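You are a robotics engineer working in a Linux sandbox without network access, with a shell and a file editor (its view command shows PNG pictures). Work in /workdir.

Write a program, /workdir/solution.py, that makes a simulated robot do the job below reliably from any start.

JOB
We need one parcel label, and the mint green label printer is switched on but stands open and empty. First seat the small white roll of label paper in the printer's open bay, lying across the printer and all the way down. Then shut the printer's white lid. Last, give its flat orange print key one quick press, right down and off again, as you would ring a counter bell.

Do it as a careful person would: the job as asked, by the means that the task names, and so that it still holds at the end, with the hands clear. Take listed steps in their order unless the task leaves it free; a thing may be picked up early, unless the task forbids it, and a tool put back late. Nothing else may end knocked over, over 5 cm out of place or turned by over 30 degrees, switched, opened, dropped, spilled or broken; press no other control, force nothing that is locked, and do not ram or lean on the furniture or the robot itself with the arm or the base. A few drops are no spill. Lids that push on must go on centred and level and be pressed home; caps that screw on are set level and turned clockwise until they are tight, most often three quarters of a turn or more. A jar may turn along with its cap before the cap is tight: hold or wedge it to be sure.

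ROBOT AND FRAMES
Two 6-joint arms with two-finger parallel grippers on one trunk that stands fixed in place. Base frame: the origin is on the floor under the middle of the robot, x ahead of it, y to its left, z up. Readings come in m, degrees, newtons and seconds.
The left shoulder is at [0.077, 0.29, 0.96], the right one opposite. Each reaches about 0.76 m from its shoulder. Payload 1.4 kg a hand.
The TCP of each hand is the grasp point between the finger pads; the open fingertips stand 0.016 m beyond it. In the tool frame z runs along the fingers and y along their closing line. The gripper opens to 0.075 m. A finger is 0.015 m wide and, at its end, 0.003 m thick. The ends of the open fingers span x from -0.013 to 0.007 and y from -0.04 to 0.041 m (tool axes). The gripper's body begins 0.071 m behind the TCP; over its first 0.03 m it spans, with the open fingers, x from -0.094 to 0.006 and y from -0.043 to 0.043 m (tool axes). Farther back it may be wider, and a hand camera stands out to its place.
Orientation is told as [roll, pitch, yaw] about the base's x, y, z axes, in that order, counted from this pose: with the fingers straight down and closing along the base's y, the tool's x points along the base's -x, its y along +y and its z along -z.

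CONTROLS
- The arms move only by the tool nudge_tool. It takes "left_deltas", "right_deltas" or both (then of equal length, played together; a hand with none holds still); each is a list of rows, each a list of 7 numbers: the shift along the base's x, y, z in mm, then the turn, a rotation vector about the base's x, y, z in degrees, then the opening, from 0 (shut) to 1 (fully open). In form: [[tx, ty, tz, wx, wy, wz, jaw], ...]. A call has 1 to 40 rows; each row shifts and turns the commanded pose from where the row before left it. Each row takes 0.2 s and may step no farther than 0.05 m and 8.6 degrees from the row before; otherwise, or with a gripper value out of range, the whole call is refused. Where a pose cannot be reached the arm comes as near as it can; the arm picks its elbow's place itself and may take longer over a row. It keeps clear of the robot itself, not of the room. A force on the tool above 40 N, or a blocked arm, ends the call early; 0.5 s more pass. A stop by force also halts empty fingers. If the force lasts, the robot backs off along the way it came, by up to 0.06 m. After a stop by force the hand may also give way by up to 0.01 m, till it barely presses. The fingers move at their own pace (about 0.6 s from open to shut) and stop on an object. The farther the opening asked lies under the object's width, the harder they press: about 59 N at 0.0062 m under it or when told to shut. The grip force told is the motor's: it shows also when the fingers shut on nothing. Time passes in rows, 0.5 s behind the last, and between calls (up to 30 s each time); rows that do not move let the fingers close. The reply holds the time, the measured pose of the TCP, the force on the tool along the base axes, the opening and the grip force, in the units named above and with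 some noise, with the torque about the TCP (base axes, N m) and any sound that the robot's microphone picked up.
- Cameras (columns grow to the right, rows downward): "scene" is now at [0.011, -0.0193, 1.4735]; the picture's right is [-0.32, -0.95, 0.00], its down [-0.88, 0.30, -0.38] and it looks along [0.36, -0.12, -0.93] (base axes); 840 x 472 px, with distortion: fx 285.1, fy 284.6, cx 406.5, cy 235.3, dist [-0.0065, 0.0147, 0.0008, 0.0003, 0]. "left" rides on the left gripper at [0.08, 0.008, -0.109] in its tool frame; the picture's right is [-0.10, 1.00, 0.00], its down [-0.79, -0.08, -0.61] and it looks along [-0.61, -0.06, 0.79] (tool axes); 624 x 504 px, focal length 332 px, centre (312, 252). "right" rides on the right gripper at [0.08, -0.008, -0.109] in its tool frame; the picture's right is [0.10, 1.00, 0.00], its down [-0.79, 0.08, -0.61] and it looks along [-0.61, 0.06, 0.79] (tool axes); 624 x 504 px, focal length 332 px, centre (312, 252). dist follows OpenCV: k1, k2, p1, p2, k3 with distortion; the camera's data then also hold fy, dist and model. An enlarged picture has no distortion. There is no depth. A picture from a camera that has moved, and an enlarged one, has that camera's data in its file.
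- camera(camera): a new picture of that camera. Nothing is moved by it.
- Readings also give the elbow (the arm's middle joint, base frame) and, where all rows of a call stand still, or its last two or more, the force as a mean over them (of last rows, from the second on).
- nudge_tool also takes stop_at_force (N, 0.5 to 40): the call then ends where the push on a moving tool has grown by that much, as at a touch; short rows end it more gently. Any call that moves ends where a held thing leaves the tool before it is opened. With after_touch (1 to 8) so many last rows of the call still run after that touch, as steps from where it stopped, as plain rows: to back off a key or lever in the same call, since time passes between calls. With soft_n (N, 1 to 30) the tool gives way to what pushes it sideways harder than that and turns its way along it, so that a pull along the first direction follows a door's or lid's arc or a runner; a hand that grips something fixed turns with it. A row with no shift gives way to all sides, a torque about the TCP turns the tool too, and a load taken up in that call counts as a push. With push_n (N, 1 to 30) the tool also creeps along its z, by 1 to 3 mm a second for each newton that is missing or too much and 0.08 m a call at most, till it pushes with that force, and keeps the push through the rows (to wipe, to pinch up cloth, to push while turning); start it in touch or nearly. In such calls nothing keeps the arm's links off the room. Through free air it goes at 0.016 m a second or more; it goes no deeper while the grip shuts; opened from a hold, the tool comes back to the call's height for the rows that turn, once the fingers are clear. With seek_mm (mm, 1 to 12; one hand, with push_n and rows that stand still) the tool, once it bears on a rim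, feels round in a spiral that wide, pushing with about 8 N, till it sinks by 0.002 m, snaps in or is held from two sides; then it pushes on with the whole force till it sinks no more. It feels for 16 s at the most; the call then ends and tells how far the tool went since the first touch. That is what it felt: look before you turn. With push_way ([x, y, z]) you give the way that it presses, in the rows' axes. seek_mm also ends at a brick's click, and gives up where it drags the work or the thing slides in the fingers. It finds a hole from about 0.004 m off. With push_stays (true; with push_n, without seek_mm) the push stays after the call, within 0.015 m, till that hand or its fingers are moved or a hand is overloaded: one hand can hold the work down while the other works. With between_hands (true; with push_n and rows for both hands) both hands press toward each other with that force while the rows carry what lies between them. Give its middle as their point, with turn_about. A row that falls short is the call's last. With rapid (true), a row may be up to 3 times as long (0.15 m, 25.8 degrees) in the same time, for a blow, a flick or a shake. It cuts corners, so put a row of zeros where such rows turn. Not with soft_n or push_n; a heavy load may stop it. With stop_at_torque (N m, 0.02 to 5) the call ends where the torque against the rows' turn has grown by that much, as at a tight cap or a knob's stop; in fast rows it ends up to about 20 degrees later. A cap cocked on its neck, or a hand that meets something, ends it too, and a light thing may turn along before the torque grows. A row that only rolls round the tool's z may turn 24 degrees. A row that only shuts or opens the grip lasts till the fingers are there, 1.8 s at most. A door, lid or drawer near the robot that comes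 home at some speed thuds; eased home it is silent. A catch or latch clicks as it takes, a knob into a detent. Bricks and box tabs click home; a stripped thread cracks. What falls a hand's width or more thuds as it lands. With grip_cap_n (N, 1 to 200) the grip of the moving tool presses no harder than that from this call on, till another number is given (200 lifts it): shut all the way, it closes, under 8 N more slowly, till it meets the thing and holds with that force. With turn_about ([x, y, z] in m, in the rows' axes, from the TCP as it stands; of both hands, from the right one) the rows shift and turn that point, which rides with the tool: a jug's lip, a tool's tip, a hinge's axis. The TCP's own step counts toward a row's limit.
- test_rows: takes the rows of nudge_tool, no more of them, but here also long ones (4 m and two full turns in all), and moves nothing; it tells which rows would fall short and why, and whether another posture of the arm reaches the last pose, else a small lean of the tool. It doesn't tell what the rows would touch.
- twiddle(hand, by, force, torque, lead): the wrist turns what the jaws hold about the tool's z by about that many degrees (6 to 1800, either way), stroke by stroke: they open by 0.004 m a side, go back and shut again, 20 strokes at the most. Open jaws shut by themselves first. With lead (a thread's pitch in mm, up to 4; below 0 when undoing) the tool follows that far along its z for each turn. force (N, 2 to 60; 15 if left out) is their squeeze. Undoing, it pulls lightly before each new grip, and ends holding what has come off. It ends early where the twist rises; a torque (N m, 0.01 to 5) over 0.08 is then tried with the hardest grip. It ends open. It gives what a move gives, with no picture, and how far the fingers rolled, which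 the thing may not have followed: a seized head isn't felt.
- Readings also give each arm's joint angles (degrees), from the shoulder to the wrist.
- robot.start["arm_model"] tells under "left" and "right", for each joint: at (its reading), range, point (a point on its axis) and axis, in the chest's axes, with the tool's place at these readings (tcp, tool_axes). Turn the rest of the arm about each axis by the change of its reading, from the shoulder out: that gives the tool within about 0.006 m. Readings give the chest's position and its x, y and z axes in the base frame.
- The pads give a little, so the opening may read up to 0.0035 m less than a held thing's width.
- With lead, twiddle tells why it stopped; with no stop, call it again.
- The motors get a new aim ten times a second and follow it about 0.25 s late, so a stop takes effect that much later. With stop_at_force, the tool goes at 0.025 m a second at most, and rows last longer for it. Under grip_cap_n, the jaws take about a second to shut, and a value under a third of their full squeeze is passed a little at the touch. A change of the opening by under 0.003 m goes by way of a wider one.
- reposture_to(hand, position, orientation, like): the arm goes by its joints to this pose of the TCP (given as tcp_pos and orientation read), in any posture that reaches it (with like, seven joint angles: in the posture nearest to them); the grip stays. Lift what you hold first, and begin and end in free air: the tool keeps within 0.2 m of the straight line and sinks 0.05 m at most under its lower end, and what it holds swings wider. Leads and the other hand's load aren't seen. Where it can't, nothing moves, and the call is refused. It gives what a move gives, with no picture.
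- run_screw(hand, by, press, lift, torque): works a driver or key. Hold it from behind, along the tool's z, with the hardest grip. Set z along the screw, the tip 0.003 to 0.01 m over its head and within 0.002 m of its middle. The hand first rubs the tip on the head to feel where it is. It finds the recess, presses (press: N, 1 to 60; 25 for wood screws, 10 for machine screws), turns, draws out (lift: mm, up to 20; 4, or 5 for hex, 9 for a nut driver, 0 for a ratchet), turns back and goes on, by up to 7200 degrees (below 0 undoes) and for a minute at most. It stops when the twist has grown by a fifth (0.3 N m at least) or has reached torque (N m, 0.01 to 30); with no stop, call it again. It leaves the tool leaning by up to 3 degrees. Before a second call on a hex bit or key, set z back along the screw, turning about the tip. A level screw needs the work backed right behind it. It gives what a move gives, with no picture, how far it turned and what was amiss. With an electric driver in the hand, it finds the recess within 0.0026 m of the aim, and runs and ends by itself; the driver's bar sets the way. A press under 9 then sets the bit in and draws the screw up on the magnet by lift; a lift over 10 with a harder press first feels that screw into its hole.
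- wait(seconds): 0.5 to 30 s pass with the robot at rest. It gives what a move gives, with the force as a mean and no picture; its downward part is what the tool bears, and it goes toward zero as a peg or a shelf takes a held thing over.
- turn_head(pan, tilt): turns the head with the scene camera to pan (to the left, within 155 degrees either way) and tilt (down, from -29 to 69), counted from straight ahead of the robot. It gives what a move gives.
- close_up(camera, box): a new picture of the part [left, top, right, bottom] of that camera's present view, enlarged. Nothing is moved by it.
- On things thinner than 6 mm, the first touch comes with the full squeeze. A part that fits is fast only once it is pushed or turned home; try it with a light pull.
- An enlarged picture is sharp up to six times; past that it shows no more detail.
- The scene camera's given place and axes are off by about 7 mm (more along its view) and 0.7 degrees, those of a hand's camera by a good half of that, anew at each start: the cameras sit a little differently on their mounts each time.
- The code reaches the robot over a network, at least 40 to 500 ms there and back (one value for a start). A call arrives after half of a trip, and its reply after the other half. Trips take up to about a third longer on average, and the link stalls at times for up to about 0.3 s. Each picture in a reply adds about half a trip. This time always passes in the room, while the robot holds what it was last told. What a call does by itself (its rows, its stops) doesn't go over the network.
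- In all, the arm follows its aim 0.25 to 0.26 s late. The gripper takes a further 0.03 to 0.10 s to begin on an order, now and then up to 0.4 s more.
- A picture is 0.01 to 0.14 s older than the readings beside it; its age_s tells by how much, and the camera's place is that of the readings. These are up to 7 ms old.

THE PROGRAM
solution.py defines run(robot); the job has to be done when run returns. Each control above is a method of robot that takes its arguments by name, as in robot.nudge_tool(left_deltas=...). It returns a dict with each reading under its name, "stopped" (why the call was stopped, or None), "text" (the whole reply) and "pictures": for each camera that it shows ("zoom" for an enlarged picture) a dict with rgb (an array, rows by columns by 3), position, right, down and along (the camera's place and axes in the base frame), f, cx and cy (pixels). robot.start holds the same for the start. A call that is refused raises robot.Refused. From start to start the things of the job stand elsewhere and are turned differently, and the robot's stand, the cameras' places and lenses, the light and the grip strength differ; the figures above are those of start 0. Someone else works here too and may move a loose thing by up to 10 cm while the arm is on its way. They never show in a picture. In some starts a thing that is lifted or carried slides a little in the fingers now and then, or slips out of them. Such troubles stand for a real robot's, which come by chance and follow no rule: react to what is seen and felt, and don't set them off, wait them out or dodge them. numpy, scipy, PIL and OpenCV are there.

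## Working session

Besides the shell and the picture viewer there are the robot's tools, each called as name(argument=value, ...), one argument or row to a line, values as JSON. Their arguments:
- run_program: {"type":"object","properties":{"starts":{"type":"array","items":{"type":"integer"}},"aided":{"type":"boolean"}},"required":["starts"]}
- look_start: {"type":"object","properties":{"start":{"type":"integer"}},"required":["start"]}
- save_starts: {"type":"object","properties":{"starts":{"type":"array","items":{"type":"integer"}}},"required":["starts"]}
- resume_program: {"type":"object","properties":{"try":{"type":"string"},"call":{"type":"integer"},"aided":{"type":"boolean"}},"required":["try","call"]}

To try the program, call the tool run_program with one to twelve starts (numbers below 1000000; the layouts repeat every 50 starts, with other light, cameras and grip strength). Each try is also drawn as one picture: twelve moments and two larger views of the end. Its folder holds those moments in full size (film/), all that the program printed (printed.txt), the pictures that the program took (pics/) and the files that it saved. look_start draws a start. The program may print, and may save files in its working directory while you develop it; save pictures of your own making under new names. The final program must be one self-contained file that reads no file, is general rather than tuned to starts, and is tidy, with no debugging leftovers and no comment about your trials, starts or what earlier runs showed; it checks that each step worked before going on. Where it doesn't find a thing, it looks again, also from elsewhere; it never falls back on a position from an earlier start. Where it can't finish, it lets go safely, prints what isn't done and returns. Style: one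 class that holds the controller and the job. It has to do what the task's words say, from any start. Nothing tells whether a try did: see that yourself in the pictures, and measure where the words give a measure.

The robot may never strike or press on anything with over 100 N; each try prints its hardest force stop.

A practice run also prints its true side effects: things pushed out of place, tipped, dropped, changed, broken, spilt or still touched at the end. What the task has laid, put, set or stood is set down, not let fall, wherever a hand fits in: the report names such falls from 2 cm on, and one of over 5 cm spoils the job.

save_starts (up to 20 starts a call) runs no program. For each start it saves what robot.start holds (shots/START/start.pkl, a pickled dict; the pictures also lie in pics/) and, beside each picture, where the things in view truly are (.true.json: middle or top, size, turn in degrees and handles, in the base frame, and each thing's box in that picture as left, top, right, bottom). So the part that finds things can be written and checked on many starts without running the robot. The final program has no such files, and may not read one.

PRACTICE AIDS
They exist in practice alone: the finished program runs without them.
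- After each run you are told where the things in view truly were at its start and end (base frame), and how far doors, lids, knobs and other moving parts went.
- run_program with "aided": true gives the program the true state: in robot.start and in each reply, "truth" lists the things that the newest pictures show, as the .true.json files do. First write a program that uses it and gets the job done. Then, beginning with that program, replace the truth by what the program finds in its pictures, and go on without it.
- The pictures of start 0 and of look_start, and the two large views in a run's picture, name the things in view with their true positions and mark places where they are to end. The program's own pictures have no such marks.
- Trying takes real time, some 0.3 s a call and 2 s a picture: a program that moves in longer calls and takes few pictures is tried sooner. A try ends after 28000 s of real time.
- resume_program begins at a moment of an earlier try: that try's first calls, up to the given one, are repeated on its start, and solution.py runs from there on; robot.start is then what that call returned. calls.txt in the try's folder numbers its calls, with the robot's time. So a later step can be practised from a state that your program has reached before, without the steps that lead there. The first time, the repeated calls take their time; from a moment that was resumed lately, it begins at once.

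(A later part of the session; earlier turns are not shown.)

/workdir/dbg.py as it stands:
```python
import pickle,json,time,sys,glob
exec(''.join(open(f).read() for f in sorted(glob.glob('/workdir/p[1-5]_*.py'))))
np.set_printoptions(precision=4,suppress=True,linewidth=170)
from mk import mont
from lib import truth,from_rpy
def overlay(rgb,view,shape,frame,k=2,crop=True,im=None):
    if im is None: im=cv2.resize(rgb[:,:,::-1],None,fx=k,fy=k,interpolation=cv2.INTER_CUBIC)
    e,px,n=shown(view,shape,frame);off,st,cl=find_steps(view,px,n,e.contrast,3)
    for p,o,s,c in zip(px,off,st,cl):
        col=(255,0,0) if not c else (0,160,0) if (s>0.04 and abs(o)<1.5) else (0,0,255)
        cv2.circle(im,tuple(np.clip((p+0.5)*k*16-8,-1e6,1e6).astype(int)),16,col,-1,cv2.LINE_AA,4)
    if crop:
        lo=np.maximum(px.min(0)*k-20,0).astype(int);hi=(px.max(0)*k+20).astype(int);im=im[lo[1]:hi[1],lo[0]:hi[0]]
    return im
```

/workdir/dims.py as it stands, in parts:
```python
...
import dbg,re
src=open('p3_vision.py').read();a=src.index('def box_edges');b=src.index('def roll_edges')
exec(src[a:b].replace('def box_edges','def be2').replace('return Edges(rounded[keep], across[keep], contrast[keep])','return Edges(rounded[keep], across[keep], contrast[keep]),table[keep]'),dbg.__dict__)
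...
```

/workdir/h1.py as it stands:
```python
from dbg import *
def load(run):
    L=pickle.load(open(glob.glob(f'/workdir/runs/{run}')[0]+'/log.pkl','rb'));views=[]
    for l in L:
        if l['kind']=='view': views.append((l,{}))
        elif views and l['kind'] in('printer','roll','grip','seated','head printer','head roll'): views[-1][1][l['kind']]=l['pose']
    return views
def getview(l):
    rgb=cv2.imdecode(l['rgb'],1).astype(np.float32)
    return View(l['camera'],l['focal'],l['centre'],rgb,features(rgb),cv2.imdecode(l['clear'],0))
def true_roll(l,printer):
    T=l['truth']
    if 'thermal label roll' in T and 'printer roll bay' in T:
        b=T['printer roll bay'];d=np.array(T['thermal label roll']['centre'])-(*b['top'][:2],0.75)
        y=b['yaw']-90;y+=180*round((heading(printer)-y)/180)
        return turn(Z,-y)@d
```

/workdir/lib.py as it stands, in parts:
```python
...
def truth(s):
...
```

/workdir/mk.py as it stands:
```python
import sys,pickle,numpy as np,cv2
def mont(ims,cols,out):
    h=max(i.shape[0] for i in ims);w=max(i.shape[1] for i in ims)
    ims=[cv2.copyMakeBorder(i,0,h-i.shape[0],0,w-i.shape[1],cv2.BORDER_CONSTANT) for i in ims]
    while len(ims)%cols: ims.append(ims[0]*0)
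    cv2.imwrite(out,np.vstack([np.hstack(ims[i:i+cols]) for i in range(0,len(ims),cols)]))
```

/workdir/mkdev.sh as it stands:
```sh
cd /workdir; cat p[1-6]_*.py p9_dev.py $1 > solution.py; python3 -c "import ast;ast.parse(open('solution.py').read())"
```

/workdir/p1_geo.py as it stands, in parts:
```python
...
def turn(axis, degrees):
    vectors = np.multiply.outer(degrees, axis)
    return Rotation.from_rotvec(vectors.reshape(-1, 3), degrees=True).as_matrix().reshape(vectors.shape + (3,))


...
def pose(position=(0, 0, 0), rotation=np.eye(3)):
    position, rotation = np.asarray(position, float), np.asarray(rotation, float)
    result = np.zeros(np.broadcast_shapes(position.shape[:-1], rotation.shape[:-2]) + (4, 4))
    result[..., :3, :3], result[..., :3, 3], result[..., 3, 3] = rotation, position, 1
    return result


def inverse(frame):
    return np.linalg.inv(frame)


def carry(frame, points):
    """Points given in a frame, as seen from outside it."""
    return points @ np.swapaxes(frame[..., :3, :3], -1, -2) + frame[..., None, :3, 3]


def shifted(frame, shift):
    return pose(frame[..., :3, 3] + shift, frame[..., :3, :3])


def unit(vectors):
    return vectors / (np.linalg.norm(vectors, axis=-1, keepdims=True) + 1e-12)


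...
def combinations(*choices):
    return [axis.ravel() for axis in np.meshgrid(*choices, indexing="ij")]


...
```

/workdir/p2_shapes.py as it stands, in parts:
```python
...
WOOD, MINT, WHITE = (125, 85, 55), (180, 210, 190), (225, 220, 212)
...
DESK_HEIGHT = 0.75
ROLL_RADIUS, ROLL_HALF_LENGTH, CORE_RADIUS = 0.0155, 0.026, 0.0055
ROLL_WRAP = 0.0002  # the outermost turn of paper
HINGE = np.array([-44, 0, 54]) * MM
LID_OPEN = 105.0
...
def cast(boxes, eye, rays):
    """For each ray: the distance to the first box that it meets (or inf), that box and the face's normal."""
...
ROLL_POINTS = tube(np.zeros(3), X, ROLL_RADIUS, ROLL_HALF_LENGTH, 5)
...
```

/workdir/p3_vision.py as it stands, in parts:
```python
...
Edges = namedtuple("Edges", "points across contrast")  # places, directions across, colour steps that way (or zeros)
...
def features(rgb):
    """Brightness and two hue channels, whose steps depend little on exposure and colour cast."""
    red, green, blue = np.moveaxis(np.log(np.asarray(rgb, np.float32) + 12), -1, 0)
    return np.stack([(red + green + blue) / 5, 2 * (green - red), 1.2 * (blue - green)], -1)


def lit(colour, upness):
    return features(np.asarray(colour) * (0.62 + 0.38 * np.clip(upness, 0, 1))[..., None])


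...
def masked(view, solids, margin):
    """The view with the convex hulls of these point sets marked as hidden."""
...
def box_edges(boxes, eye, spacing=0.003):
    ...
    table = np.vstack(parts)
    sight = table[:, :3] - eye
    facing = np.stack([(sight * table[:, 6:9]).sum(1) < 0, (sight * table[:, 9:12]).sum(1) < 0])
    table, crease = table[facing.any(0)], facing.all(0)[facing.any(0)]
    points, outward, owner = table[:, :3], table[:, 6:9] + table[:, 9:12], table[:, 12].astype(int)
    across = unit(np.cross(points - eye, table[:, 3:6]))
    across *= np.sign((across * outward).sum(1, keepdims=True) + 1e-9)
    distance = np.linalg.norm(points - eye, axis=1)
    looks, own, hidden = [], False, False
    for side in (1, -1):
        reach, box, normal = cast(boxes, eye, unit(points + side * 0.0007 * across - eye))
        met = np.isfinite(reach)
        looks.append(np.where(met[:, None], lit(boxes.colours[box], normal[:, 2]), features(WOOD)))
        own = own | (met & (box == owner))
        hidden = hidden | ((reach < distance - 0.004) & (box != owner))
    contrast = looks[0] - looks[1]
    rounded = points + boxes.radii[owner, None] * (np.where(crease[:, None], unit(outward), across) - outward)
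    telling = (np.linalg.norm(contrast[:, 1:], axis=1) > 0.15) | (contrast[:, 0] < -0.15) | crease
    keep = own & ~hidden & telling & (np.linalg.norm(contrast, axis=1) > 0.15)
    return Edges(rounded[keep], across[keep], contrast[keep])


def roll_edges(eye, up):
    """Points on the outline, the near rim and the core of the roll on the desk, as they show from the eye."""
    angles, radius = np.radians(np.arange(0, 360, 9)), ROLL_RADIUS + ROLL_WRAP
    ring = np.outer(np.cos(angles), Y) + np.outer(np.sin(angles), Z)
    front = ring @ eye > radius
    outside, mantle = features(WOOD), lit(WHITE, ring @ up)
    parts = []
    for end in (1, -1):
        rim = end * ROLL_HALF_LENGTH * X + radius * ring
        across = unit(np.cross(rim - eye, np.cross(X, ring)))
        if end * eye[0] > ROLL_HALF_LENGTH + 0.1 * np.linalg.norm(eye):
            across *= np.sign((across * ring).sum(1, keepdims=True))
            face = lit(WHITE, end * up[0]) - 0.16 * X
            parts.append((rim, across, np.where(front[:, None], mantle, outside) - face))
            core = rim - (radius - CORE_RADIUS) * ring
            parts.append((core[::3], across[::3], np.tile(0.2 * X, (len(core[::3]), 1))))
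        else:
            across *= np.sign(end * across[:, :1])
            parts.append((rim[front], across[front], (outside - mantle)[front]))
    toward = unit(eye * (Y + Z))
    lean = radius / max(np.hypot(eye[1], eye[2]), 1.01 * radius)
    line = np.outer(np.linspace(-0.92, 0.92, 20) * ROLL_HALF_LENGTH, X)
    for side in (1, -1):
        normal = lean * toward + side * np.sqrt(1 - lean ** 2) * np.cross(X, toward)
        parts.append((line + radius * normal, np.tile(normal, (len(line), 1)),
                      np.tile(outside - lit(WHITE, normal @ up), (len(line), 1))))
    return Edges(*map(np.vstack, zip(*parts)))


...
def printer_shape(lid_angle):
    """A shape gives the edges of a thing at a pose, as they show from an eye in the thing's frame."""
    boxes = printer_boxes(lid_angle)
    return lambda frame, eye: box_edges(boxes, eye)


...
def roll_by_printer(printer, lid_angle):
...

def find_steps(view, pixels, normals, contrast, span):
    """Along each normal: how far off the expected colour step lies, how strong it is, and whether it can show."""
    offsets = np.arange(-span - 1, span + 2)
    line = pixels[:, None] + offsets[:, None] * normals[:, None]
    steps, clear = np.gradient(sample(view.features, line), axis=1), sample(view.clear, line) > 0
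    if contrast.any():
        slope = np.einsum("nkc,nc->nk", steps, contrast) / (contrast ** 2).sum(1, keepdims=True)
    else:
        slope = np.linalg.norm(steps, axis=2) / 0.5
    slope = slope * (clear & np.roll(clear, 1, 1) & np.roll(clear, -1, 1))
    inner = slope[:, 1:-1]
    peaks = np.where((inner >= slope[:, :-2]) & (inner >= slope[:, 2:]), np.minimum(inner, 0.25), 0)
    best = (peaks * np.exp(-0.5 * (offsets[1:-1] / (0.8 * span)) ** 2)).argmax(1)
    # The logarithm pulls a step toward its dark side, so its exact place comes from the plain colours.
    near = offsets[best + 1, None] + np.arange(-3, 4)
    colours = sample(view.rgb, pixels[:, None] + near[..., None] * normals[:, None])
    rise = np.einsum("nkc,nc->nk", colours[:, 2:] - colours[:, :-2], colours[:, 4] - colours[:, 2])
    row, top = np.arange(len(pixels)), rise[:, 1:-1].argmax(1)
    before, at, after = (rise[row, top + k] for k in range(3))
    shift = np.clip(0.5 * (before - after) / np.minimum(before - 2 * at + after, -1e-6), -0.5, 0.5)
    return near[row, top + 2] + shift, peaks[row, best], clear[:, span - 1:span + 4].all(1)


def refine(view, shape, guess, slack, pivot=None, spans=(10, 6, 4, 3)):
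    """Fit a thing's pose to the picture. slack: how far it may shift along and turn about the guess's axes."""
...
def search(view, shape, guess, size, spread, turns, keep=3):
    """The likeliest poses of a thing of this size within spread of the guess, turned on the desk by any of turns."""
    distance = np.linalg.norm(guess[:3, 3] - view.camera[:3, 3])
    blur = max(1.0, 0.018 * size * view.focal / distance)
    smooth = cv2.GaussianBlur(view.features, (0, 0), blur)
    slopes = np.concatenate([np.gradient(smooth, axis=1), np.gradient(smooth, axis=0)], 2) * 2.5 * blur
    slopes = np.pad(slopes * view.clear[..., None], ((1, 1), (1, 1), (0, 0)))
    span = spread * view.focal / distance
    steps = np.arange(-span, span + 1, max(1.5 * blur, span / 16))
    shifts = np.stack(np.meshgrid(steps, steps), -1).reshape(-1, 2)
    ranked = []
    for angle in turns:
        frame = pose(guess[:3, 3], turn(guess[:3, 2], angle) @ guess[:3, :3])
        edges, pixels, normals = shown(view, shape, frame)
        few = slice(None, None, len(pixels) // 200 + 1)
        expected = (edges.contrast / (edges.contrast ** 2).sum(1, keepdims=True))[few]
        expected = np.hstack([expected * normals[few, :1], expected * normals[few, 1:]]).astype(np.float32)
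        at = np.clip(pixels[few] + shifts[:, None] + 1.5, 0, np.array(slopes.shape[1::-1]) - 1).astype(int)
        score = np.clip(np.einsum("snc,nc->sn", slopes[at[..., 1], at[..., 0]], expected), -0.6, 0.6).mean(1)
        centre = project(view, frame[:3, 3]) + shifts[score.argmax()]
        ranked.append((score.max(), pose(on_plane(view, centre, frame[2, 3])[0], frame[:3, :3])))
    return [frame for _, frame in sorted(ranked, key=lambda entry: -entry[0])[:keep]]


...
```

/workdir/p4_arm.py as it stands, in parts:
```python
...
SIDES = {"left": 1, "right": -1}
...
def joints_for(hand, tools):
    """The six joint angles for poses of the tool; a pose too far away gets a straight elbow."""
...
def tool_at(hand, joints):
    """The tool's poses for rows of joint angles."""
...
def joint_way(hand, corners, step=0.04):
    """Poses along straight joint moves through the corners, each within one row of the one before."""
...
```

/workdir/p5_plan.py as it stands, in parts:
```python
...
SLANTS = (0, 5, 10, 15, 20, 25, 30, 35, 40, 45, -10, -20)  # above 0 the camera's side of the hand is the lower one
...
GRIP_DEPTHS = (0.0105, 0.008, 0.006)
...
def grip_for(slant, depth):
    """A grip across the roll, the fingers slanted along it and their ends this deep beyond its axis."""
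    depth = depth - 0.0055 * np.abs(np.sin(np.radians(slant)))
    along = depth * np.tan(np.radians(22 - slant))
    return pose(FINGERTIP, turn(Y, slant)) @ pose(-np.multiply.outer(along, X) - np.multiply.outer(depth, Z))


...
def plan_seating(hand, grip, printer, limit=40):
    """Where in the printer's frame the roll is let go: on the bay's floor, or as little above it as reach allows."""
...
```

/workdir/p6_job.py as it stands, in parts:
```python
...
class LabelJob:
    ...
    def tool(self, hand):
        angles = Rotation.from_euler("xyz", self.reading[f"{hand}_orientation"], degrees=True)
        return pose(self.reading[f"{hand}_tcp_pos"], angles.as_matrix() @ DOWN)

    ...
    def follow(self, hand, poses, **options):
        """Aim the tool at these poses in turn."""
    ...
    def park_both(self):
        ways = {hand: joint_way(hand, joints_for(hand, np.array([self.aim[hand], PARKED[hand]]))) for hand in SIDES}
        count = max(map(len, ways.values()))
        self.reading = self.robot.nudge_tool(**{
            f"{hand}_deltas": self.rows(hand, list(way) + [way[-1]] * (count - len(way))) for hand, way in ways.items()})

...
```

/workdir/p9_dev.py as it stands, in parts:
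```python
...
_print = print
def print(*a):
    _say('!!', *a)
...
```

```bash
cd /workdir; python3 - <<'E'
import re
s=open('p2_shapes.py').read()
s=s.replace("ROLL_RADIUS, ROLL_HALF_LENGTH, CORE_RADIUS = 0.0155, 0.026, 0.0055\nROLL_WRAP = 0.0002  # the outermost turn of paper\n","ROLL_RADIUS, ROLL_HALF_LENGTH, CORE_RADIUS = 0.016, 0.026, 0.0059\n")
open('p2_shapes.py','w').write(s)
s=open('p3_vision.py').read()
s=s.replace("angles, radius = np.radians(np.arange(0, 360, 9)), ROLL_RADIUS + ROLL_WRAP","angles, radius = np.radians(np.arange(0, 360, 9)), ROLL_RADIUS")
s=s.replace("""    looks, own, hidden = [], False, False
    for side in (1, -1):
        reach, box, normal = cast(boxes, eye, unit(points + side * 0.0007 * across - eye))
        met = np.isfinite(reach)
        looks.append(np.where(met[:, None], lit(boxes.colours[box], normal[:, 2]), features(WOOD)))
        own = own | (met & (box == owner))
        hidden = hidden | ((reach < distance - 0.004) & (box != owner))
""","""    against_room = distance * points[:, 2] > 0.3 * (eye[2] - points[:, 2])  # no desk behind it, so no known colour
    looks, own, hidden = [], False, False
    for side in (1, -1):
        reach, box, normal = cast(boxes, eye, unit(points + side * 0.0007 * across - eye))
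        met = np.isfinite(reach)
        looks.append(np.where(met[:, None], lit(boxes.colours[box], normal[:, 2]), features(WOOD)))
        own = own | (met & (box == owner))
        hidden = hidden | ((reach < distance - 0.004) & (box != owner)) | (against_room & ~met)
""")
open('p3_vision.py','w').write(s)
E
cat > h3.py <<'E'
from h1 import *
rng=np.random.default_rng(0)
HS=(0.015, 0.015, 0.012, 4, 4, 5)
for run,idx in(('024_start3',(10,12,13,14,17,22,23,28,29,30)),('024_start8',(6,7,8,10,11)),('024_start1',(9,25,26))):
    V=load(run)
    for i in idx:
        l,f=V[i];v=getview(l);P=f.get('printer',l['printer']);sh=printer_shape(l['lid'])
        if l['grip'] is not None: v=masked(v,[carry(l['tool']@l['grip'],ROLL_POINTS)],6)
        fit=refine(v,sh,P,HS,l['tool'][:3,3])
        bad=[]
        for k in range(10):
            g=shifted(P,unit(rng.normal(size=3))*rng.uniform(0.008,0.03));b=refine(v,sh,g,HS,l['tool'][:3,3])
            d=np.linalg.norm((b.pose-fit.pose)[:3,3])
            if d>0.002: bad.append((round(float(b.match),2),round(float(d*1e3))))
        print(run,i,'%.2f/%d'%fit[1:],sorted(bad)[::-1][:5])
E
python3 h3.py
```

```text
024_start3 10 0.80/322 [(0.51, 5), (0.34, 7), (0.29, 21), (0.24, 18), (0.24, 14)]
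024_start3 12 0.78/187 [(0.57, 4), (0.43, 21), (0.39, 31), (0.39, 15), (0.36, 9)]
024_start3 13 0.84/133 [(0.79, 15), (0.46, 20), (0.46, 3), (0.39, 28), (0.37, 10)]
024_start3 14 0.78/120 [(0.38, 11), (0.38, 9), (0.35, 28), (0.23, 25), (0.22, 14)]
024_start3 17 0.82/126 [(0.68, 20), (0.45, 17), (0.43, 26), (0.27, 16), (0.24, 12)]
024_start3 22 0.98/55 [(0.89, 17), (0.8, 13), (0.61, 27), (0.17, 10), (0.11, 26)]
024_start3 23 0.66/157 [(0.44, 9), (0.41, 8), (0.35, 17), (0.34, 25), (0.17, 22)]
024_start3 28 0.72/493 [(0.33, 18), (0.3, 11), (0.22, 29), (0.22, 18), (0.16, 22)]
024_start3 29 0.78/514 [(0.4, 8), (0.34, 12), (0.24, 15), (0.18, 23), (0.16, 25)]
024_start3 30 0.58/262 [(0.26, 22), (0.23, 19), (0.16, 15), (0.15, 29), (0.14, 31)]
024_start8 6 0.72/481 [(0.34, 10), (0.33, 7), (0.28, 27), (0.25, 5), (0.23, 25)]
024_start8 7 0.69/330 [(0.35, 10), (0.31, 25), (0.31, 12), (0.3, 12), (0.25, 9)]
024_start8 8 0.78/285 [(0.44, 7), (0.43, 7), (0.37, 18), (0.27, 21), (0.23, 34)]
024_start8 10 0.75/207 [(0.24, 26), (0.22, 23), (0.2, 12), (0.19, 13), (0.19, 8)]
024_start8 11 0.60/301 [(0.29, 19), (0.28, 20), (0.28, 10), (0.22, 13), (0.19, 9)]
024_start1 9 0.77/293 [(0.33, 22), (0.3, 22), (0.3, 15), (0.19, 13), (0.16, 10)]
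024_start1 25 0.80/239 [(0.44, 8), (0.35, 6), (0.27, 28), (0.24, 21), (0.23, 14)]
024_start1 26 0.69/350 [(0.34, 29), (0.26, 21), (0.26, 13), (0.24, 11), (0.23, 15)]
```

```bash
cd /workdir; cat > t5.py <<'E'
from dbg import *
print(SLANTS)
for s in range(40):
    O,a,rc,ry=truth(s);P=pose(O,turn(Z,a));roll=pose(rc,turn(Z,ry))
    print(f'{s:2d} {O[0]:.2f} {O[1]:5.2f} {a:5.0f}',end=' ')
    for h in SIDES:
        S=[plan_seating(h,grip_for(sl,GRIP_DEPTHS[0]),P).cost for sl in sorted(SLANTS)]
        print('|',' '.join('%2.0f'%c if c<40 else ' .' for c in S),end=' ')
    print()
E
time python3 t5.py
```

```text
(0, 5, 10, 15, 20, 25, 30, 35, 40, 45, -10, -20)
 0 0.55  0.03    39 |  .  .  .  .  .  .  6  2  2  3  4  5 |  .  .  .  .  .  .  .  .  .  .  .  . 
 1 0.55 -0.11    62 |  .  .  .  .  .  .  .  . 26 10  5  5 |  .  .  . 21  7  2  2  1  2  3  4  5 
 2 0.53  0.04    17 |  .  .  .  . 23  8  3  1  2  3  4  5 |  .  .  .  .  .  .  .  .  .  .  .  . 
 3 0.53  0.09   -64 |  .  .  . 11  4  1  1  1  2  3  4  5 |  .  .  .  .  .  .  . 20  7  3  4  5 
 4 0.44  0.15   -17 |  3  1  0  0  0  0  1  1  2  3  4  5 |  .  .  .  .  .  .  .  .  6  3  4  5 
 5 0.61 -0.00   -84 |  .  .  .  .  .  .  .  .  .  . 15  7 |  .  .  .  .  .  .  . 19 11  6  4  5 
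 6 0.53  0.13   -79 |  .  .  .  4  1  0  1  1  2  3  4  5 |  .  .  .  .  .  . 19 14 10  7  5  5 
 7 0.50  0.02   -56 |  3  2  2  4  7  5  3  3  3  3  4  5 |  .  .  .  .  .  .  1  1  2  3  4  5 
 8 0.46  0.14   129 |  3  1  0  0  0  0  1  1  2  3  4  5 |  .  .  .  .  .  .  .  .  4  3  4  5 
 9 0.67  0.01  -170 | 19 22  .  .  . 26 20 17 16 16 16 15 | 26 19 19 21 21 20 19 18 19 20 22 24 
10 0.40 -0.01   -25 |  3  1  0  0  0  0  1  1  2  3  4  5 |  .  .  0  0  0  0  1  1  2  3  4  5 
11 0.58  0.08   -81 |  .  .  .  .  .  . 23  5  2  3  4  5 |  .  .  .  .  .  .  . 20 15 11  7  6 
12 0.48 -0.09   112 |  5  3  4  5  5  4  4  4  3  4  5  6 |  .  .  2  0  0  0  1  1  2  3  4  5 
13 0.62  0.03   125 | 10 10 13 15 13 11 10  9  9  9  9  9 |  .  .  .  .  .  .  .  .  .  . 13  6 
14 0.47  0.05   105 | 16  5  1  0  0  0  1  1  2  3  4  5 |  .  .  .  .  .  6  2  1  2  3  4  5 
15 0.48  0.15    51 |  .  .  0  0  0  0  1  1  2  3  4  5 |  .  .  .  .  .  .  .  .  .  .  .  . 
16 0.50 -0.05    97 |  .  . 12  8  5  3  2  2  2  3  4  5 |  .  .  .  .  2  0  1  1  2  3  4  5 
17 0.50  0.19   -71 |  .  .  0  0  0  0  1  1  2  3  4  5 |  .  .  .  .  .  .  . 25 18 14 10  8 
18 0.48  0.08  -125 |  .  .  2  0  0  0  1  1  2  3  4  5 |  7  4  3  3  4  4  4  4  5  5  7  8 
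19 0.46  0.10   -39 |  3  1  0  0  0  0  1  1  2  3  4  5 |  .  .  .  .  .  .  .  2  2  3  4  5 
20 0.49  0.14  -150 | 15  3  0  0  0  0  1  1  2  3  4  5 | 12 10  9 10 10 10  9  9 10 11 12 13 
21 0.47 -0.02   -17 |  3  2  1  3  6  4  3  3  3  3  4  5 |  .  . 15  3  1  0  1  1  2  3  4  5 
22 0.56 -0.03    50 |  .  .  .  .  .  .  .  .  4  3  4  5 | 13  .  .  .  .  .  .  . 19 17 13 11 
23 0.50  0.07  -157 |  . 11  2  1  0  0  1  1  2  3  4  5 |  7  4  3  4  5  5  4  5  5  6  6  8 
24 0.60 -0.05  -164 |  .  .  .  .  . 24 17 14 11 10  9  8 | 11  8  6  7  7  7  7  8  8 10 11 13 
25 0.49  0.07    31 |  .  .  8  1  0  0  1  1  2  3  4  5 |  .  .  .  .  .  .  .  .  .  .  .  . 
26 0.61  0.09  -117 |  .  .  .  .  .  .  . 10  2  3  4  5 | 18 17 19 23  . 23 19 18 17 18 17 18 
27 0.52  0.20   150 |  3  1  0  0  0  0  1  1  2  3  4  5 |  .  .  .  .  .  .  .  .  .  .  . 14 
28 0.58  0.01   -69 |  .  .  .  .  .  .  .  .  . 17  9  6 |  .  .  .  .  .  .  .  .  6  3  4  5 
29 0.46  0.03   -31 |  3  1  0  0  0  1  1  1  2  3  5  6 |  .  .  .  .  5  1  1  1  2  3  4  5 
30 0.60  0.13   116 |  .  . 15 11  7  5  3  2  2  3  4  5 |  .  .  .  .  .  .  .  .  .  .  .  . 
31 0.55 -0.01   -22 |  .  .  .  .  .  .  .  .  .  .  .  . |  .  .  .  .  .  . 22  6  3  3  4  5 
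32 0.50  0.11    99 |  . 10  1  0  0  0  1  1  2  3  4  5 |  .  .  .  .  .  .  .  .  .  8  5  5 
33 0.70 -0.01  -161 |  .  .  .  .  .  .  .  .  . 27 24 22 |  .  .  .  .  . 24  .  .  .  .  .  . 
34 0.52  0.12   -13 |  3  1  0  0  1  1  2  2  2  3  5  6 |  .  .  .  .  .  .  .  .  .  . 10  6 
35 0.47  0.09   -52 |  3  1  0  0  0  0  1  1  2  3  4  5 |  .  .  .  .  .  .  8  1  2  3  4  5 
36 0.52  0.24   -95 |  .  .  1  0  0  0  1  1  2  3  4  5 |  .  .  .  .  .  .  .  .  . 25 26 25 
37 0.61  0.10   139 |  7  5  4  5  6  6  5  5  6  6  7  8 |  .  .  .  .  .  .  .  .  .  .  . 14 
38 0.45  0.10     2 |  3  1  0  0  0  0  1  1  2  3  4  5 |  .  .  .  .  .  . 14  5  3  3  4  5 
39 0.50  0.19   -43 |  3  2  0  0  0  0  1  1  2  3  4  5 |  .  .  .  .  .  .  .  .  .  .  .  7 
real	1m0.615s
user	1m0.585s
sys	0m0.112s
```

```bash
cd /workdir; python3 - <<'E'
s=open('p3_vision.py').read()
s=s.replace("""    against_room = distance * points[:, 2] > 0.3 * (eye[2] - points[:, 2])  # no desk behind it, so no known colour
    looks, own, hidden = [], False, False
""","""    beyond_desk = distance * points[:, 2] > 0.3 * (eye[2] - points[:, 2])
    looks, own, hidden, against_room = [], False, False, False
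""")
s=s.replace("""        hidden = hidden | ((reach < distance - 0.004) & (box != owner)) | (against_room & ~met)
""","""        hidden = hidden | ((reach < distance - 0.004) & (box != owner))
        against_room = against_room | (beyond_desk & ~met)
""")
s=s.replace("""    return Edges(rounded[keep], across[keep], contrast[keep])
""","""    return Edges(rounded[keep], across[keep], (contrast * ~against_room[:, None])[keep])
""")
s=s.replace("""    if contrast.any():
        slope = np.einsum("nkc,nc->nk", steps, contrast) / (contrast ** 2).sum(1, keepdims=True)
    else:
        slope = np.linalg.norm(steps, axis=2) / 0.5
""","""    slope = np.where(contrast.any(1, keepdims=True), np.einsum("nkc,nc->nk", steps, per_step(contrast)),
                     np.linalg.norm(steps, axis=2) / 0.5)
""")
s=s.replace("""def find_steps(view""",'''def per_step(contrast):
    """Weights of the features, by which a colour step of this contrast comes to one."""
    return contrast / ((contrast ** 2).sum(1, keepdims=True) + 1e-9)


def find_steps(view''')
s=s.replace("expected = (edges.contrast / (edges.contrast ** 2).sum(1, keepdims=True))[few]","expected = per_step(edges.contrast)[few]")
open('p3_vision.py','w').write(s)
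E
python3 h3.py
```

```text
024_start3 10 0.80/386 [(0.43, 5), (0.39, 15), (0.28, 24), (0.22, 24), (0.21, 11)]
024_start3 12 0.81/235 [(0.47, 6), (0.4, 32), (0.38, 21), (0.37, 15), (0.37, 12)]
024_start3 13 0.76/252 [(0.66, 16), (0.4, 40), (0.29, 22), (0.29, 19), (0.29, 13)]
024_start3 14 0.79/224 [(0.62, 9), (0.35, 28), (0.35, 11), (0.33, 13), (0.25, 32)]
024_start3 17 0.75/244 [(0.5, 14), (0.48, 31), (0.41, 20), (0.31, 13), (0.29, 11)]
024_start3 22 0.92/170 [(0.75, 11), (0.49, 16), (0.49, 14), (0.23, 21), (0.19, 28)]
024_start3 23 0.68/266 [(0.41, 19), (0.39, 10), (0.31, 14), (0.3, 28), (0.22, 31)]
024_start3 28 0.72/493 [(0.33, 18), (0.3, 11), (0.22, 29), (0.22, 18), (0.16, 22)]
024_start3 29 0.78/517 [(0.36, 10), (0.35, 13), (0.25, 15), (0.18, 19), (0.16, 25)]
024_start3 30 0.59/276 [(0.25, 22), (0.21, 20), (0.16, 30), (0.14, 31), (0.14, 15)]
024_start8 6 0.72/482 [(0.33, 7), (0.32, 11), (0.25, 5), (0.24, 29), (0.23, 25)]
024_start8 7 0.68/337 [(0.33, 11), (0.3, 25), (0.3, 13), (0.25, 11), (0.25, 8)]
024_start8 8 0.73/284 [(0.4, 7), (0.36, 11), (0.35, 18), (0.25, 21), (0.23, 34)]
024_start8 10 0.75/207 [(0.24, 26), (0.2, 12), (0.19, 13), (0.18, 17), (0.18, 8)]
024_start8 11 0.58/299 [(0.31, 15), (0.22, 17), (0.22, 14), (0.21, 18), (0.19, 12)]
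024_start1 9 0.76/305 [(0.33, 22), (0.3, 13), (0.29, 20), (0.13, 13), (0.13, 11)]
024_start1 25 0.80/244 [(0.44, 8), (0.35, 6), (0.24, 21), (0.23, 29), (0.22, 14)]
024_start1 26 0.68/359 [(0.49, 4), (0.33, 29), (0.31, 12), (0.27, 15), (0.26, 21)]
```

```bash
cd /workdir; cat > h4.py <<'E'
from h1 import *
HS=(0.015, 0.015, 0.012, 4, 4, 5)
for run,idx in(('024_start3',range(10,23)),('024_start1',(24,25)),('024_start4',range(16,22))):
    V=load(run);grip=V[idx[0]-1][1]['grip']
    for i in idx:
        l,f=V[i];v=getview(l);P=f['printer'];tool=l['tool']
        pf=refine(masked(v,[carry(tool@grip,ROLL_POINTS)],6),printer_shape(105),P,HS,tool[:3,3]);P=pf.pose
        v=v._replace(clear=np.ones_like(v.clear));sh=roll_by_printer(P,105)
        fit=refine(v,sh,tool@grip,(0.003,0.0007,0.003,0.01,4,1.5))
        along, down, tilt = combinations((-0.007,0,0.007), (-0.005, 0, 0.006, 0.012), (-20,0,20))
        slid = pose(np.outer(along, X) + np.outer(down, Z), turn(Y, tilt))
        alt=max((refine(v,sh,g,(0.008,0.0007,0.008,0.01,10,1.5)) for g in tool@grip@slid),key=lambda f:f.count)
        grip=inverse(tool)@fit.pose;ag=inverse(tool)@alt.pose
        print(run,i,'%.2f/%d'%pf[1:],'%.2f/%d'%fit[1:],np.round(grip[:3,3]*1e3,1),'%.1f'%np.degrees(np.arcsin(grip[2,0])),'err',np.round(((inverse(P)@fit.pose)[:3,3]-true_roll(l,P))*1e3,1),'| alt %.2f/%d'%alt[1:],np.round(ag[:3,3]*1e3,1),'%.1f'%np.degrees(np.arcsin(ag[2,0])))
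E
python3 h4.py
```

```text
024_start3 10 0.80/386 0.94/103 [-4.5  0.   8.7] -37.7 err [-0.4 -0.1  0. ] | alt 0.95/104 [-4.6  0.   8.9] -37.7
024_start3 11 0.80/308 0.95/104 [-4.4  0.1  8.8] -37.7 err [-0.6 -0.   0.2] | alt 0.95/104 [-4.5  0.1  8.8] -37.7
024_start3 12 0.81/235 0.88/87 [-4.3  0.   8.5] -37.7 err [-0.3 -0.9  0.4] | alt 0.89/88 [-4.3  0.   8.6] -37.7
024_start3 13 0.76/253 0.89/86 [-4.   0.   8.3] -37.7 err [-0.1 -0.8  0.1] | alt 0.90/87 [-4.1  0.   8.4] -37.7
024_start3 14 0.78/227 0.90/98 [-4.   0.1  8.3] -37.7 err [-1.  -0.9  0.8] | alt 0.91/99 [-4.1  0.1  8.4] -37.7
024_start3 15 0.82/258 0.95/104 [-4.5  0.1  8.8] -37.7 err [-0.8  0.   0.6] | alt 0.95/104 [-4.6  0.1  8.9] -37.7
024_start3 16 0.80/225 0.91/87 [-4.3  0.1  8.5] -37.6 err [-0.7 -0.7  0.3] | alt 0.93/89 [-4.1  0.1  8.4] -37.7
024_start3 17 0.75/243 0.89/85 [-4.   0.1  8.4] -37.7 err [-0.4 -1.8 -0.1] | alt 0.91/86 [-4.1  0.1  8.4] -37.7
024_start3 18 0.80/264 0.89/97 [-4.1  0.1  8.4] -37.7 err [ 0.  -0.1  0. ] | alt 0.90/98 [-4.2  0.2  8.5] -37.7
024_start3 19 0.75/224 0.88/96 [-4.   0.2  8.4] -37.7 err [-0.3 -0.6  0.1] | alt 0.88/96 [-4.1  0.2  8.4] -37.7
024_start3 20 0.75/242 0.87/95 [-4.1  0.2  8.5] -37.7 err [-0.3 -0.7 -0. ] | alt 0.88/96 [-4.   0.1  8.3] -37.7
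024_start3 21 0.77/165 0.81/68 [-4.4  0.2  8.7] -37.7 err [-0.7 -0.4 -0.2] | alt 0.88/74 [-3.9  0.1  8.2] -37.8
024_start3 22 0.92/170 0.87/55 [-3.8  0.1  8.1] -37.7 err [-0.5 -1.2 -0.1] | alt 0.79/60 [-14.    0.   13.8] -45.5
024_start1 24 0.75/266 0.92/101 [ 2.7 -0.1 11.9] -19.9 err [0.3 1.1 0.2] | alt 0.93/103 [ 2.6 -0.1 12.1] -19.9
024_start1 25 0.81/245 0.86/68 [ 2.7  0.  11.8] -19.5 err [0.3 1.  0.7] | alt 0.86/68 [ 3.1 -0.  11.3] -19.7
024_start4 16 0.88/543 0.88/99 [ 0.9 -0.1  8.8] -18.1 err [-0.5  0.4  0.4] | alt 0.96/107 [ 0.7 -0.2  9.4] -17.3
024_start4 17 0.83/450 0.88/98 [ 1.5 -0.2 10.5] -14.2 err [-0.4 -0.2  0.7] | alt 0.92/103 [ 1.3 -0.2 10.8] -13.9
024_start4 18 0.83/369 0.95/106 [ 1.4 -0.2 10.6] -13.8 err [-1.  -0.6 -0.1] | alt 0.96/107 [ 1.3 -0.2 10.8] -13.7
024_start4 19 0.83/355 0.95/106 [ 1.3 -0.2 10.7] -13.5 err [-0.8 -0.7  0.4] | alt 0.95/106 [ 1.2 -0.2 10.8] -13.4
024_start4 20 0.81/286 0.81/83 [ 1.3 -0.2 10.6] -13.2 err [-0.4 -0.6  0.1] | alt 0.82/85 [ 1.2 -0.2 10.7] -13.1
024_start4 21 0.84/256 0.86/65 [ 2.  -0.2 10.2] -13.6 err [-0.4  0.3  0.3] | alt 0.79/70 [-0.7 -0.  10.3] -19.9
```

```bash
cd /workdir; python3 - <<'E'
from h1 import *
HS=(0.015, 0.015, 0.012, 4, 4, 5);ims=[]
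for run,i in(('024_start3',30),('024_start8',11),('024_start8',7),('024_start8',-1)):
    l,f=load(run)[i];v=getview(l);P=f.get('printer',l['printer']);sh=printer_shape(l['lid'])
    fit=refine(v,sh,P,HS,l['tool'][:3,3])
    ims.append(overlay(v.rgb.astype(np.uint8),v,sh,fit.pose,1.5,False))
mont(ims,2,'v/a.png')
E
```

```text
(no output)
```

View /workdir/v/a.png

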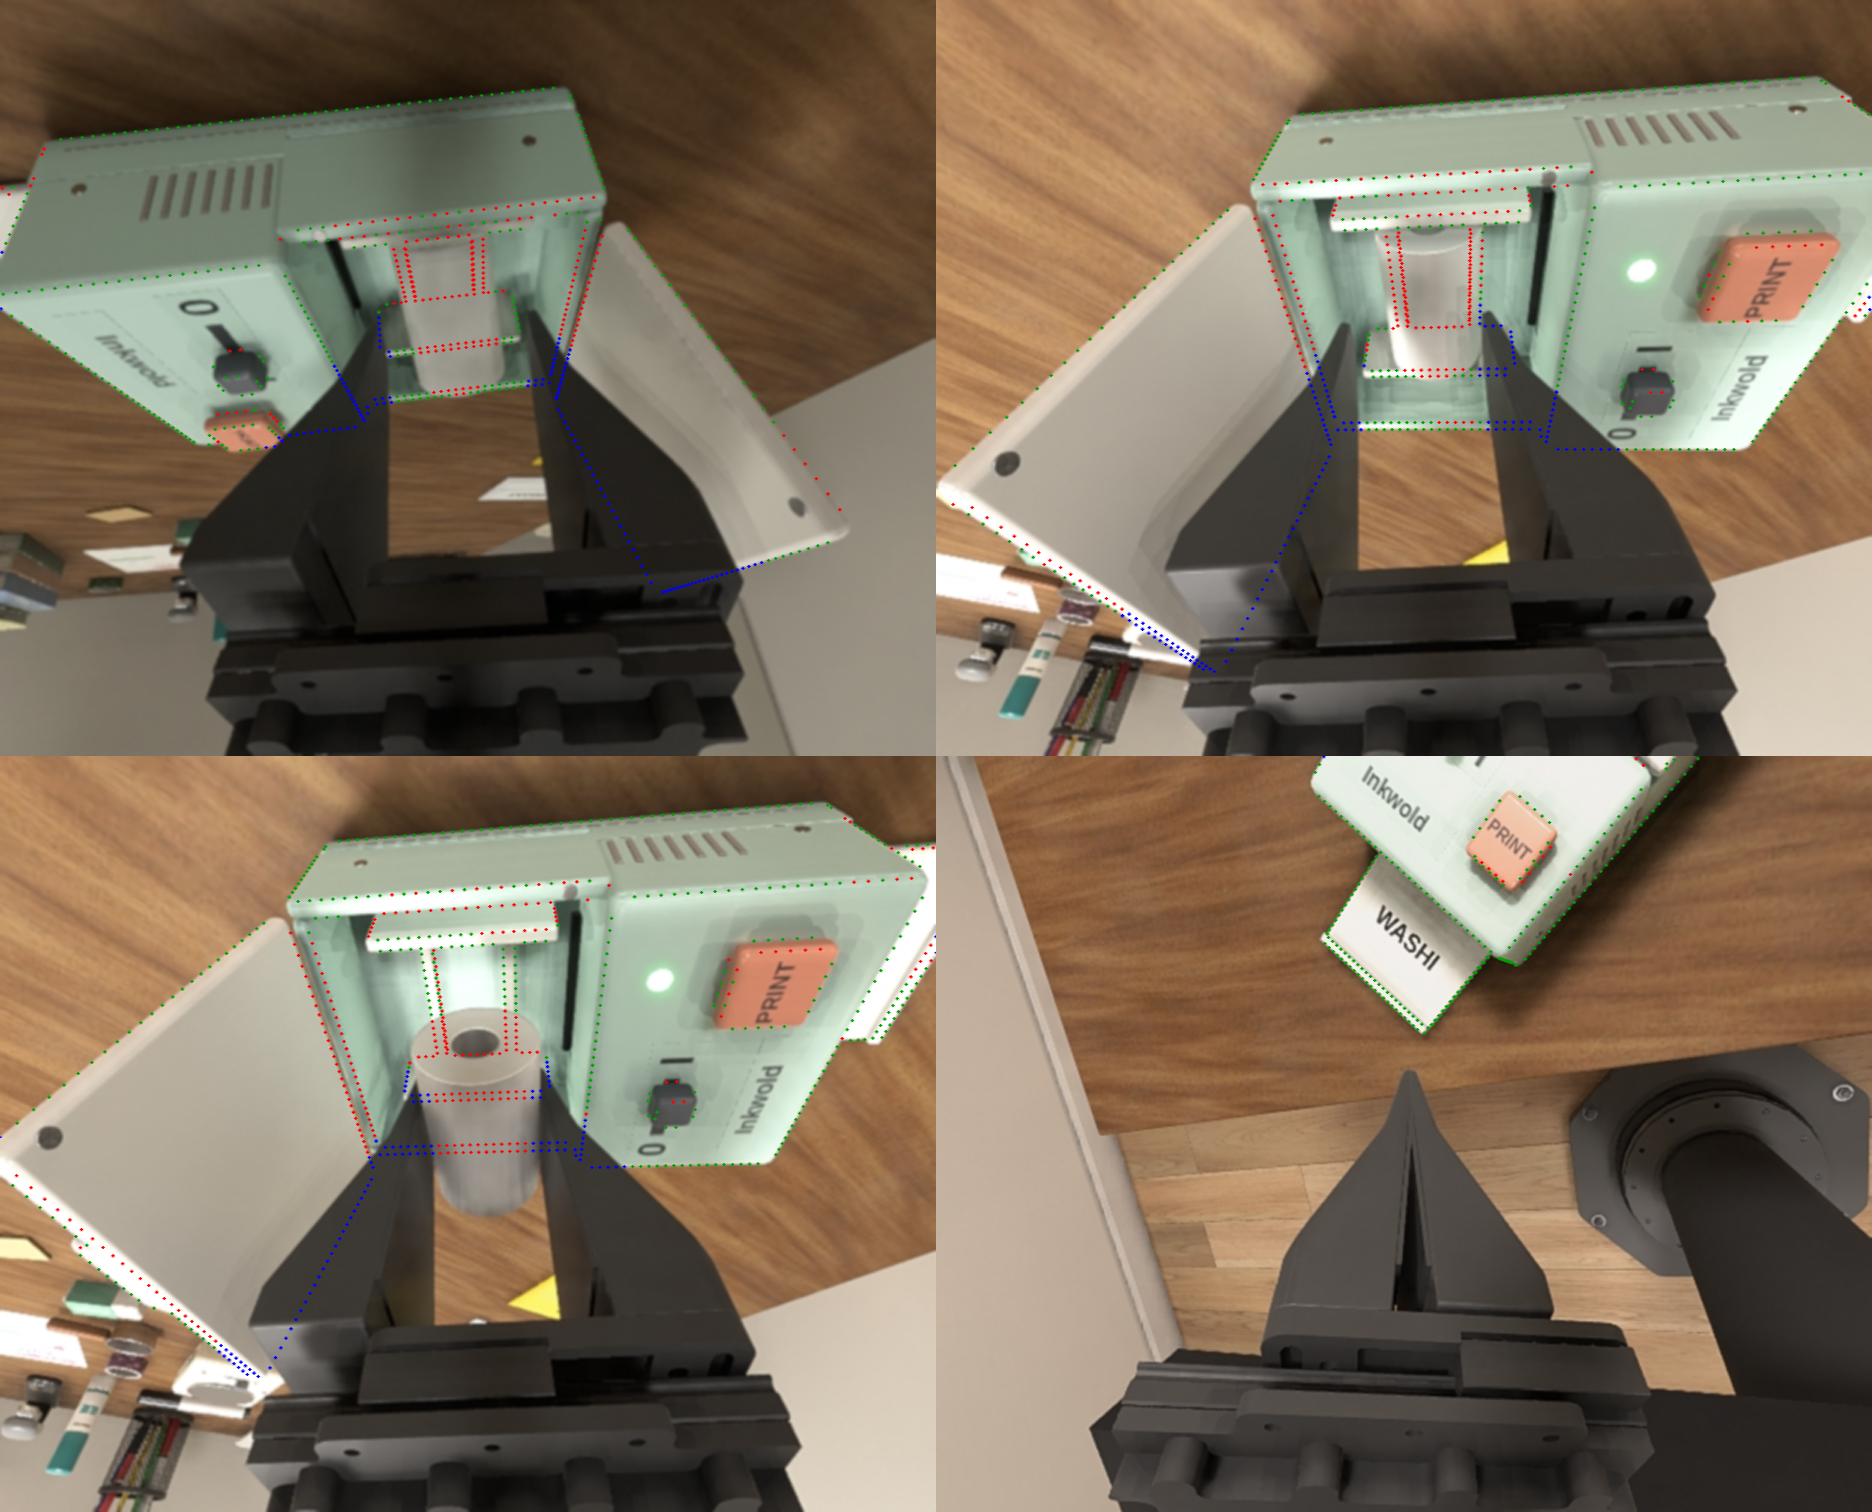

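```bash
cd /workdir; cat > j1.py <<'E'
from dbg import *
np.set_printoptions(precision=2,suppress=True,linewidth=200,floatmode='fixed',sign=' ')
def moves(run):
    L=pickle.load(open(f'/workdir/runs/{run}/log.pkl','rb'));cmd={};out=[]
    for l in L:
        if l['kind']!='move': continue
        h=l['hand'];c=cmd.get(h,l['start']);s=l['start'];cs=[]
        for p in l['poses']: cs.append(pose(c[:3,3]+p[:3,3]-s[:3,3],p[:3,:3]@s[:3,:3].T@c[:3,:3]))
        cmd[h]=cs[-1]
        if l['reading']['stopped']: cmd[h]=l['tool']
        out.append((h,l['reading']['time_s'],joints_for(h,np.array([c]+cs)),joints_for(h,l['tool']),l))
    return out
if __name__=='__main__':
    M=moves(sys.argv[1]);prev={}
    for h,t,qc,q,l in M:
        if h in prev and float(sys.argv[2])<t<float(sys.argv[3]): print(h[0],'%5.1f'%t,len(qc)-1,'dq',np.clip(q-prev[h],-9.99,9.99),'lead',qc[-1]-q)
        prev[h]=q
E
python3 j1.py 024_start1 25 85
```

```text
r  28.6 13 dq [ 9.99  9.99 -9.99  9.99  9.99  9.99] lead [-0.22 -0.93  2.71 -1.82 -0.01 -0.06]
r  31.8 6 dq [ 0.64 -2.82  9.99 -9.99  2.10  1.59] lead [-0.01 -1.22  0.57 -0.48  0.26  0.09]
r  34.3 2 dq [ 0.42  0.02  3.90 -4.24  0.13  0.30] lead [ 0.16 -0.61  0.03 -0.31  0.54  0.17]
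r  35.5 1 dq [-0.02 -0.54 -0.32  0.08 -0.10 -0.06] lead [ 0.02 -0.71 -0.99  0.45  0.40  0.15]
r  37.1 3 dq [-0.05  0.22  0.89 -2.04  0.18  0.04] lead [-0.00  0.81  0.41 -0.41  0.30 -0.16]
r  38.8 3 dq [ 0.03 -0.77 -2.51  4.96 -0.11  0.16] lead [ 0.10 -0.68 -1.65  0.92  0.28  0.03]
r  40.1 2 dq [ 0.08  0.08  1.15 -2.73  0.11 -0.29] lead [-0.07  0.61 -0.08 -0.06  0.10 -0.35]
r  41.3 1 dq [-0.09  0.05  0.97 -0.52 -0.38 -0.02] lead [ 0.06  1.01 -1.01  0.77  0.06 -0.01]
r  42.9 3 dq [ 0.04  0.76  0.72 -1.76  0.30  0.14] lead [ 0.00  1.08 -0.25  0.01  0.50 -0.10]
r  44.5 3 dq [ 0.04 -0.25 -5.67  7.21 -0.02 -0.04] lead [ 0.16 -0.92  0.54 -0.63  0.32  0.27]
r  45.9 2 dq [-0.01  0.03  3.97 -4.96  0.02 -0.01] lead [ 0.19 -0.07  0.66 -0.46  0.40  0.26]
r  47.3 1 dq [ 0.14 -0.09  0.71 -0.59  0.15  0.04] lead [ 0.21 -0.91  0.43 -0.13  0.37  0.35]
r  48.5 1 dq [ 0.03 -0.14  0.15  0.41 -0.06  0.06] lead [ 0.33 -1.19 -0.13  0.19  0.52  0.53]
r  50.1 3 dq [ 0.05  0.64  0.50 -1.53  0.09  0.29] lead [ 0.07  0.28  1.21 -1.10  0.34  0.03]
r  51.9 3 dq [ 0.00 -0.75 -3.76  5.14 -0.02 -0.18] lead [ 0.07 -1.14  0.24 -0.06  0.20  0.07]
r  53.3 2 dq [-0.25  0.11  2.12 -3.00 -0.22 -0.00] lead [-0.01  0.21  1.01 -0.82 -0.14 -0.34]
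r  54.5 1 dq [-0.05 -0.10  1.50 -0.87  0.03 -0.07] lead [-0.24  0.52 -0.20 -0.15  0.19 -0.42]
r  55.6 1 dq [-0.04  0.05 -0.61  0.37  0.25 -0.00] lead [-0.11  0.48 -0.37 -0.33  0.48 -0.38]
r  57.1 3 dq [-0.07  0.73  1.16 -2.31 -0.21 -0.01] lead [-0.07  0.68  0.44 -0.53  0.10 -0.47]
r  59.1 5 dq [-0.02  1.47  1.21 -2.63  0.03 -0.10] lead [-0.21  0.81  0.49 -0.69 -0.10 -0.48]
r  62.0 1 dq [ 0.04 -0.05 -0.04  0.17 -0.07  0.06] lead [-0.24  0.86  0.53 -0.86 -0.03 -0.54]
r  63.2 3 dq [ 1.27 -3.91  0.46  4.36  0.19  0.99] lead [ 0.19 -1.47  0.50 -0.35  0.52  0.39]
r  68.0 4 dq [ 1.58 -4.53 -1.33  6.07  0.16  1.44] lead [ 0.23 -1.09 -0.48  0.18  0.68  0.45]
r  72.7 19 dq [-9.99 -9.99  9.99  9.99 -9.99 -9.99] lead [-0.00  0.44 -0.06 -0.41 -0.18  0.02]
r  73.7 1 dq [ 0.11 -0.02 -0.04 -0.08  0.04  0.21] lead [-0.11  0.47 -0.02 -0.33 -0.21 -0.19]
```

```bash
cd /workdir; cat > e12.py <<'E'

def _run(self):
    self.park_both()
    h='right'
    np.set_printoptions(precision=2,suppress=True,linewidth=200,floatmode='fixed',sign=' ')
    def q(): return np.delete(self.reading[h+'_joint angles'],2), joints_for(h,self.tool(h))
    for base in ([-20,40,50,55,90,0],):
        qa=np.array(base,float)
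        self.follow(h,joint_way(h,[joints_for(h,self.aim[h]),qa]))
        self.reading=self.robot.wait(seconds=1)
        _print('base',*q())
        for j,steps in ((1,[.5,.5,.5,.5,-.5,-.5,-.5,-.5,-.5,-.5,2,-2]),(2,[.4,.4,.4,.4,.4,-.4,-.4,-.4,-.4,-.4,2,-2,4,-4]),(3,[.4,.4,.4,-.4,-.4,-.4,-.4,2,-2])):
            for d in steps:
                p=q()[1];qa[j]+=d
                self.follow(h,[tool_at(h,qa)]);a=q()[1]
                self.reading=self.robot.wait(seconds=1);b=q()[1]
                _print(j,'%4.1f'%d,'dq',a-p,'later',(b-a)[1:4],'lead',qa-b)
LabelJob.run=_run
E
sh mkdev.sh e12.py
```

```text
(no output)
```

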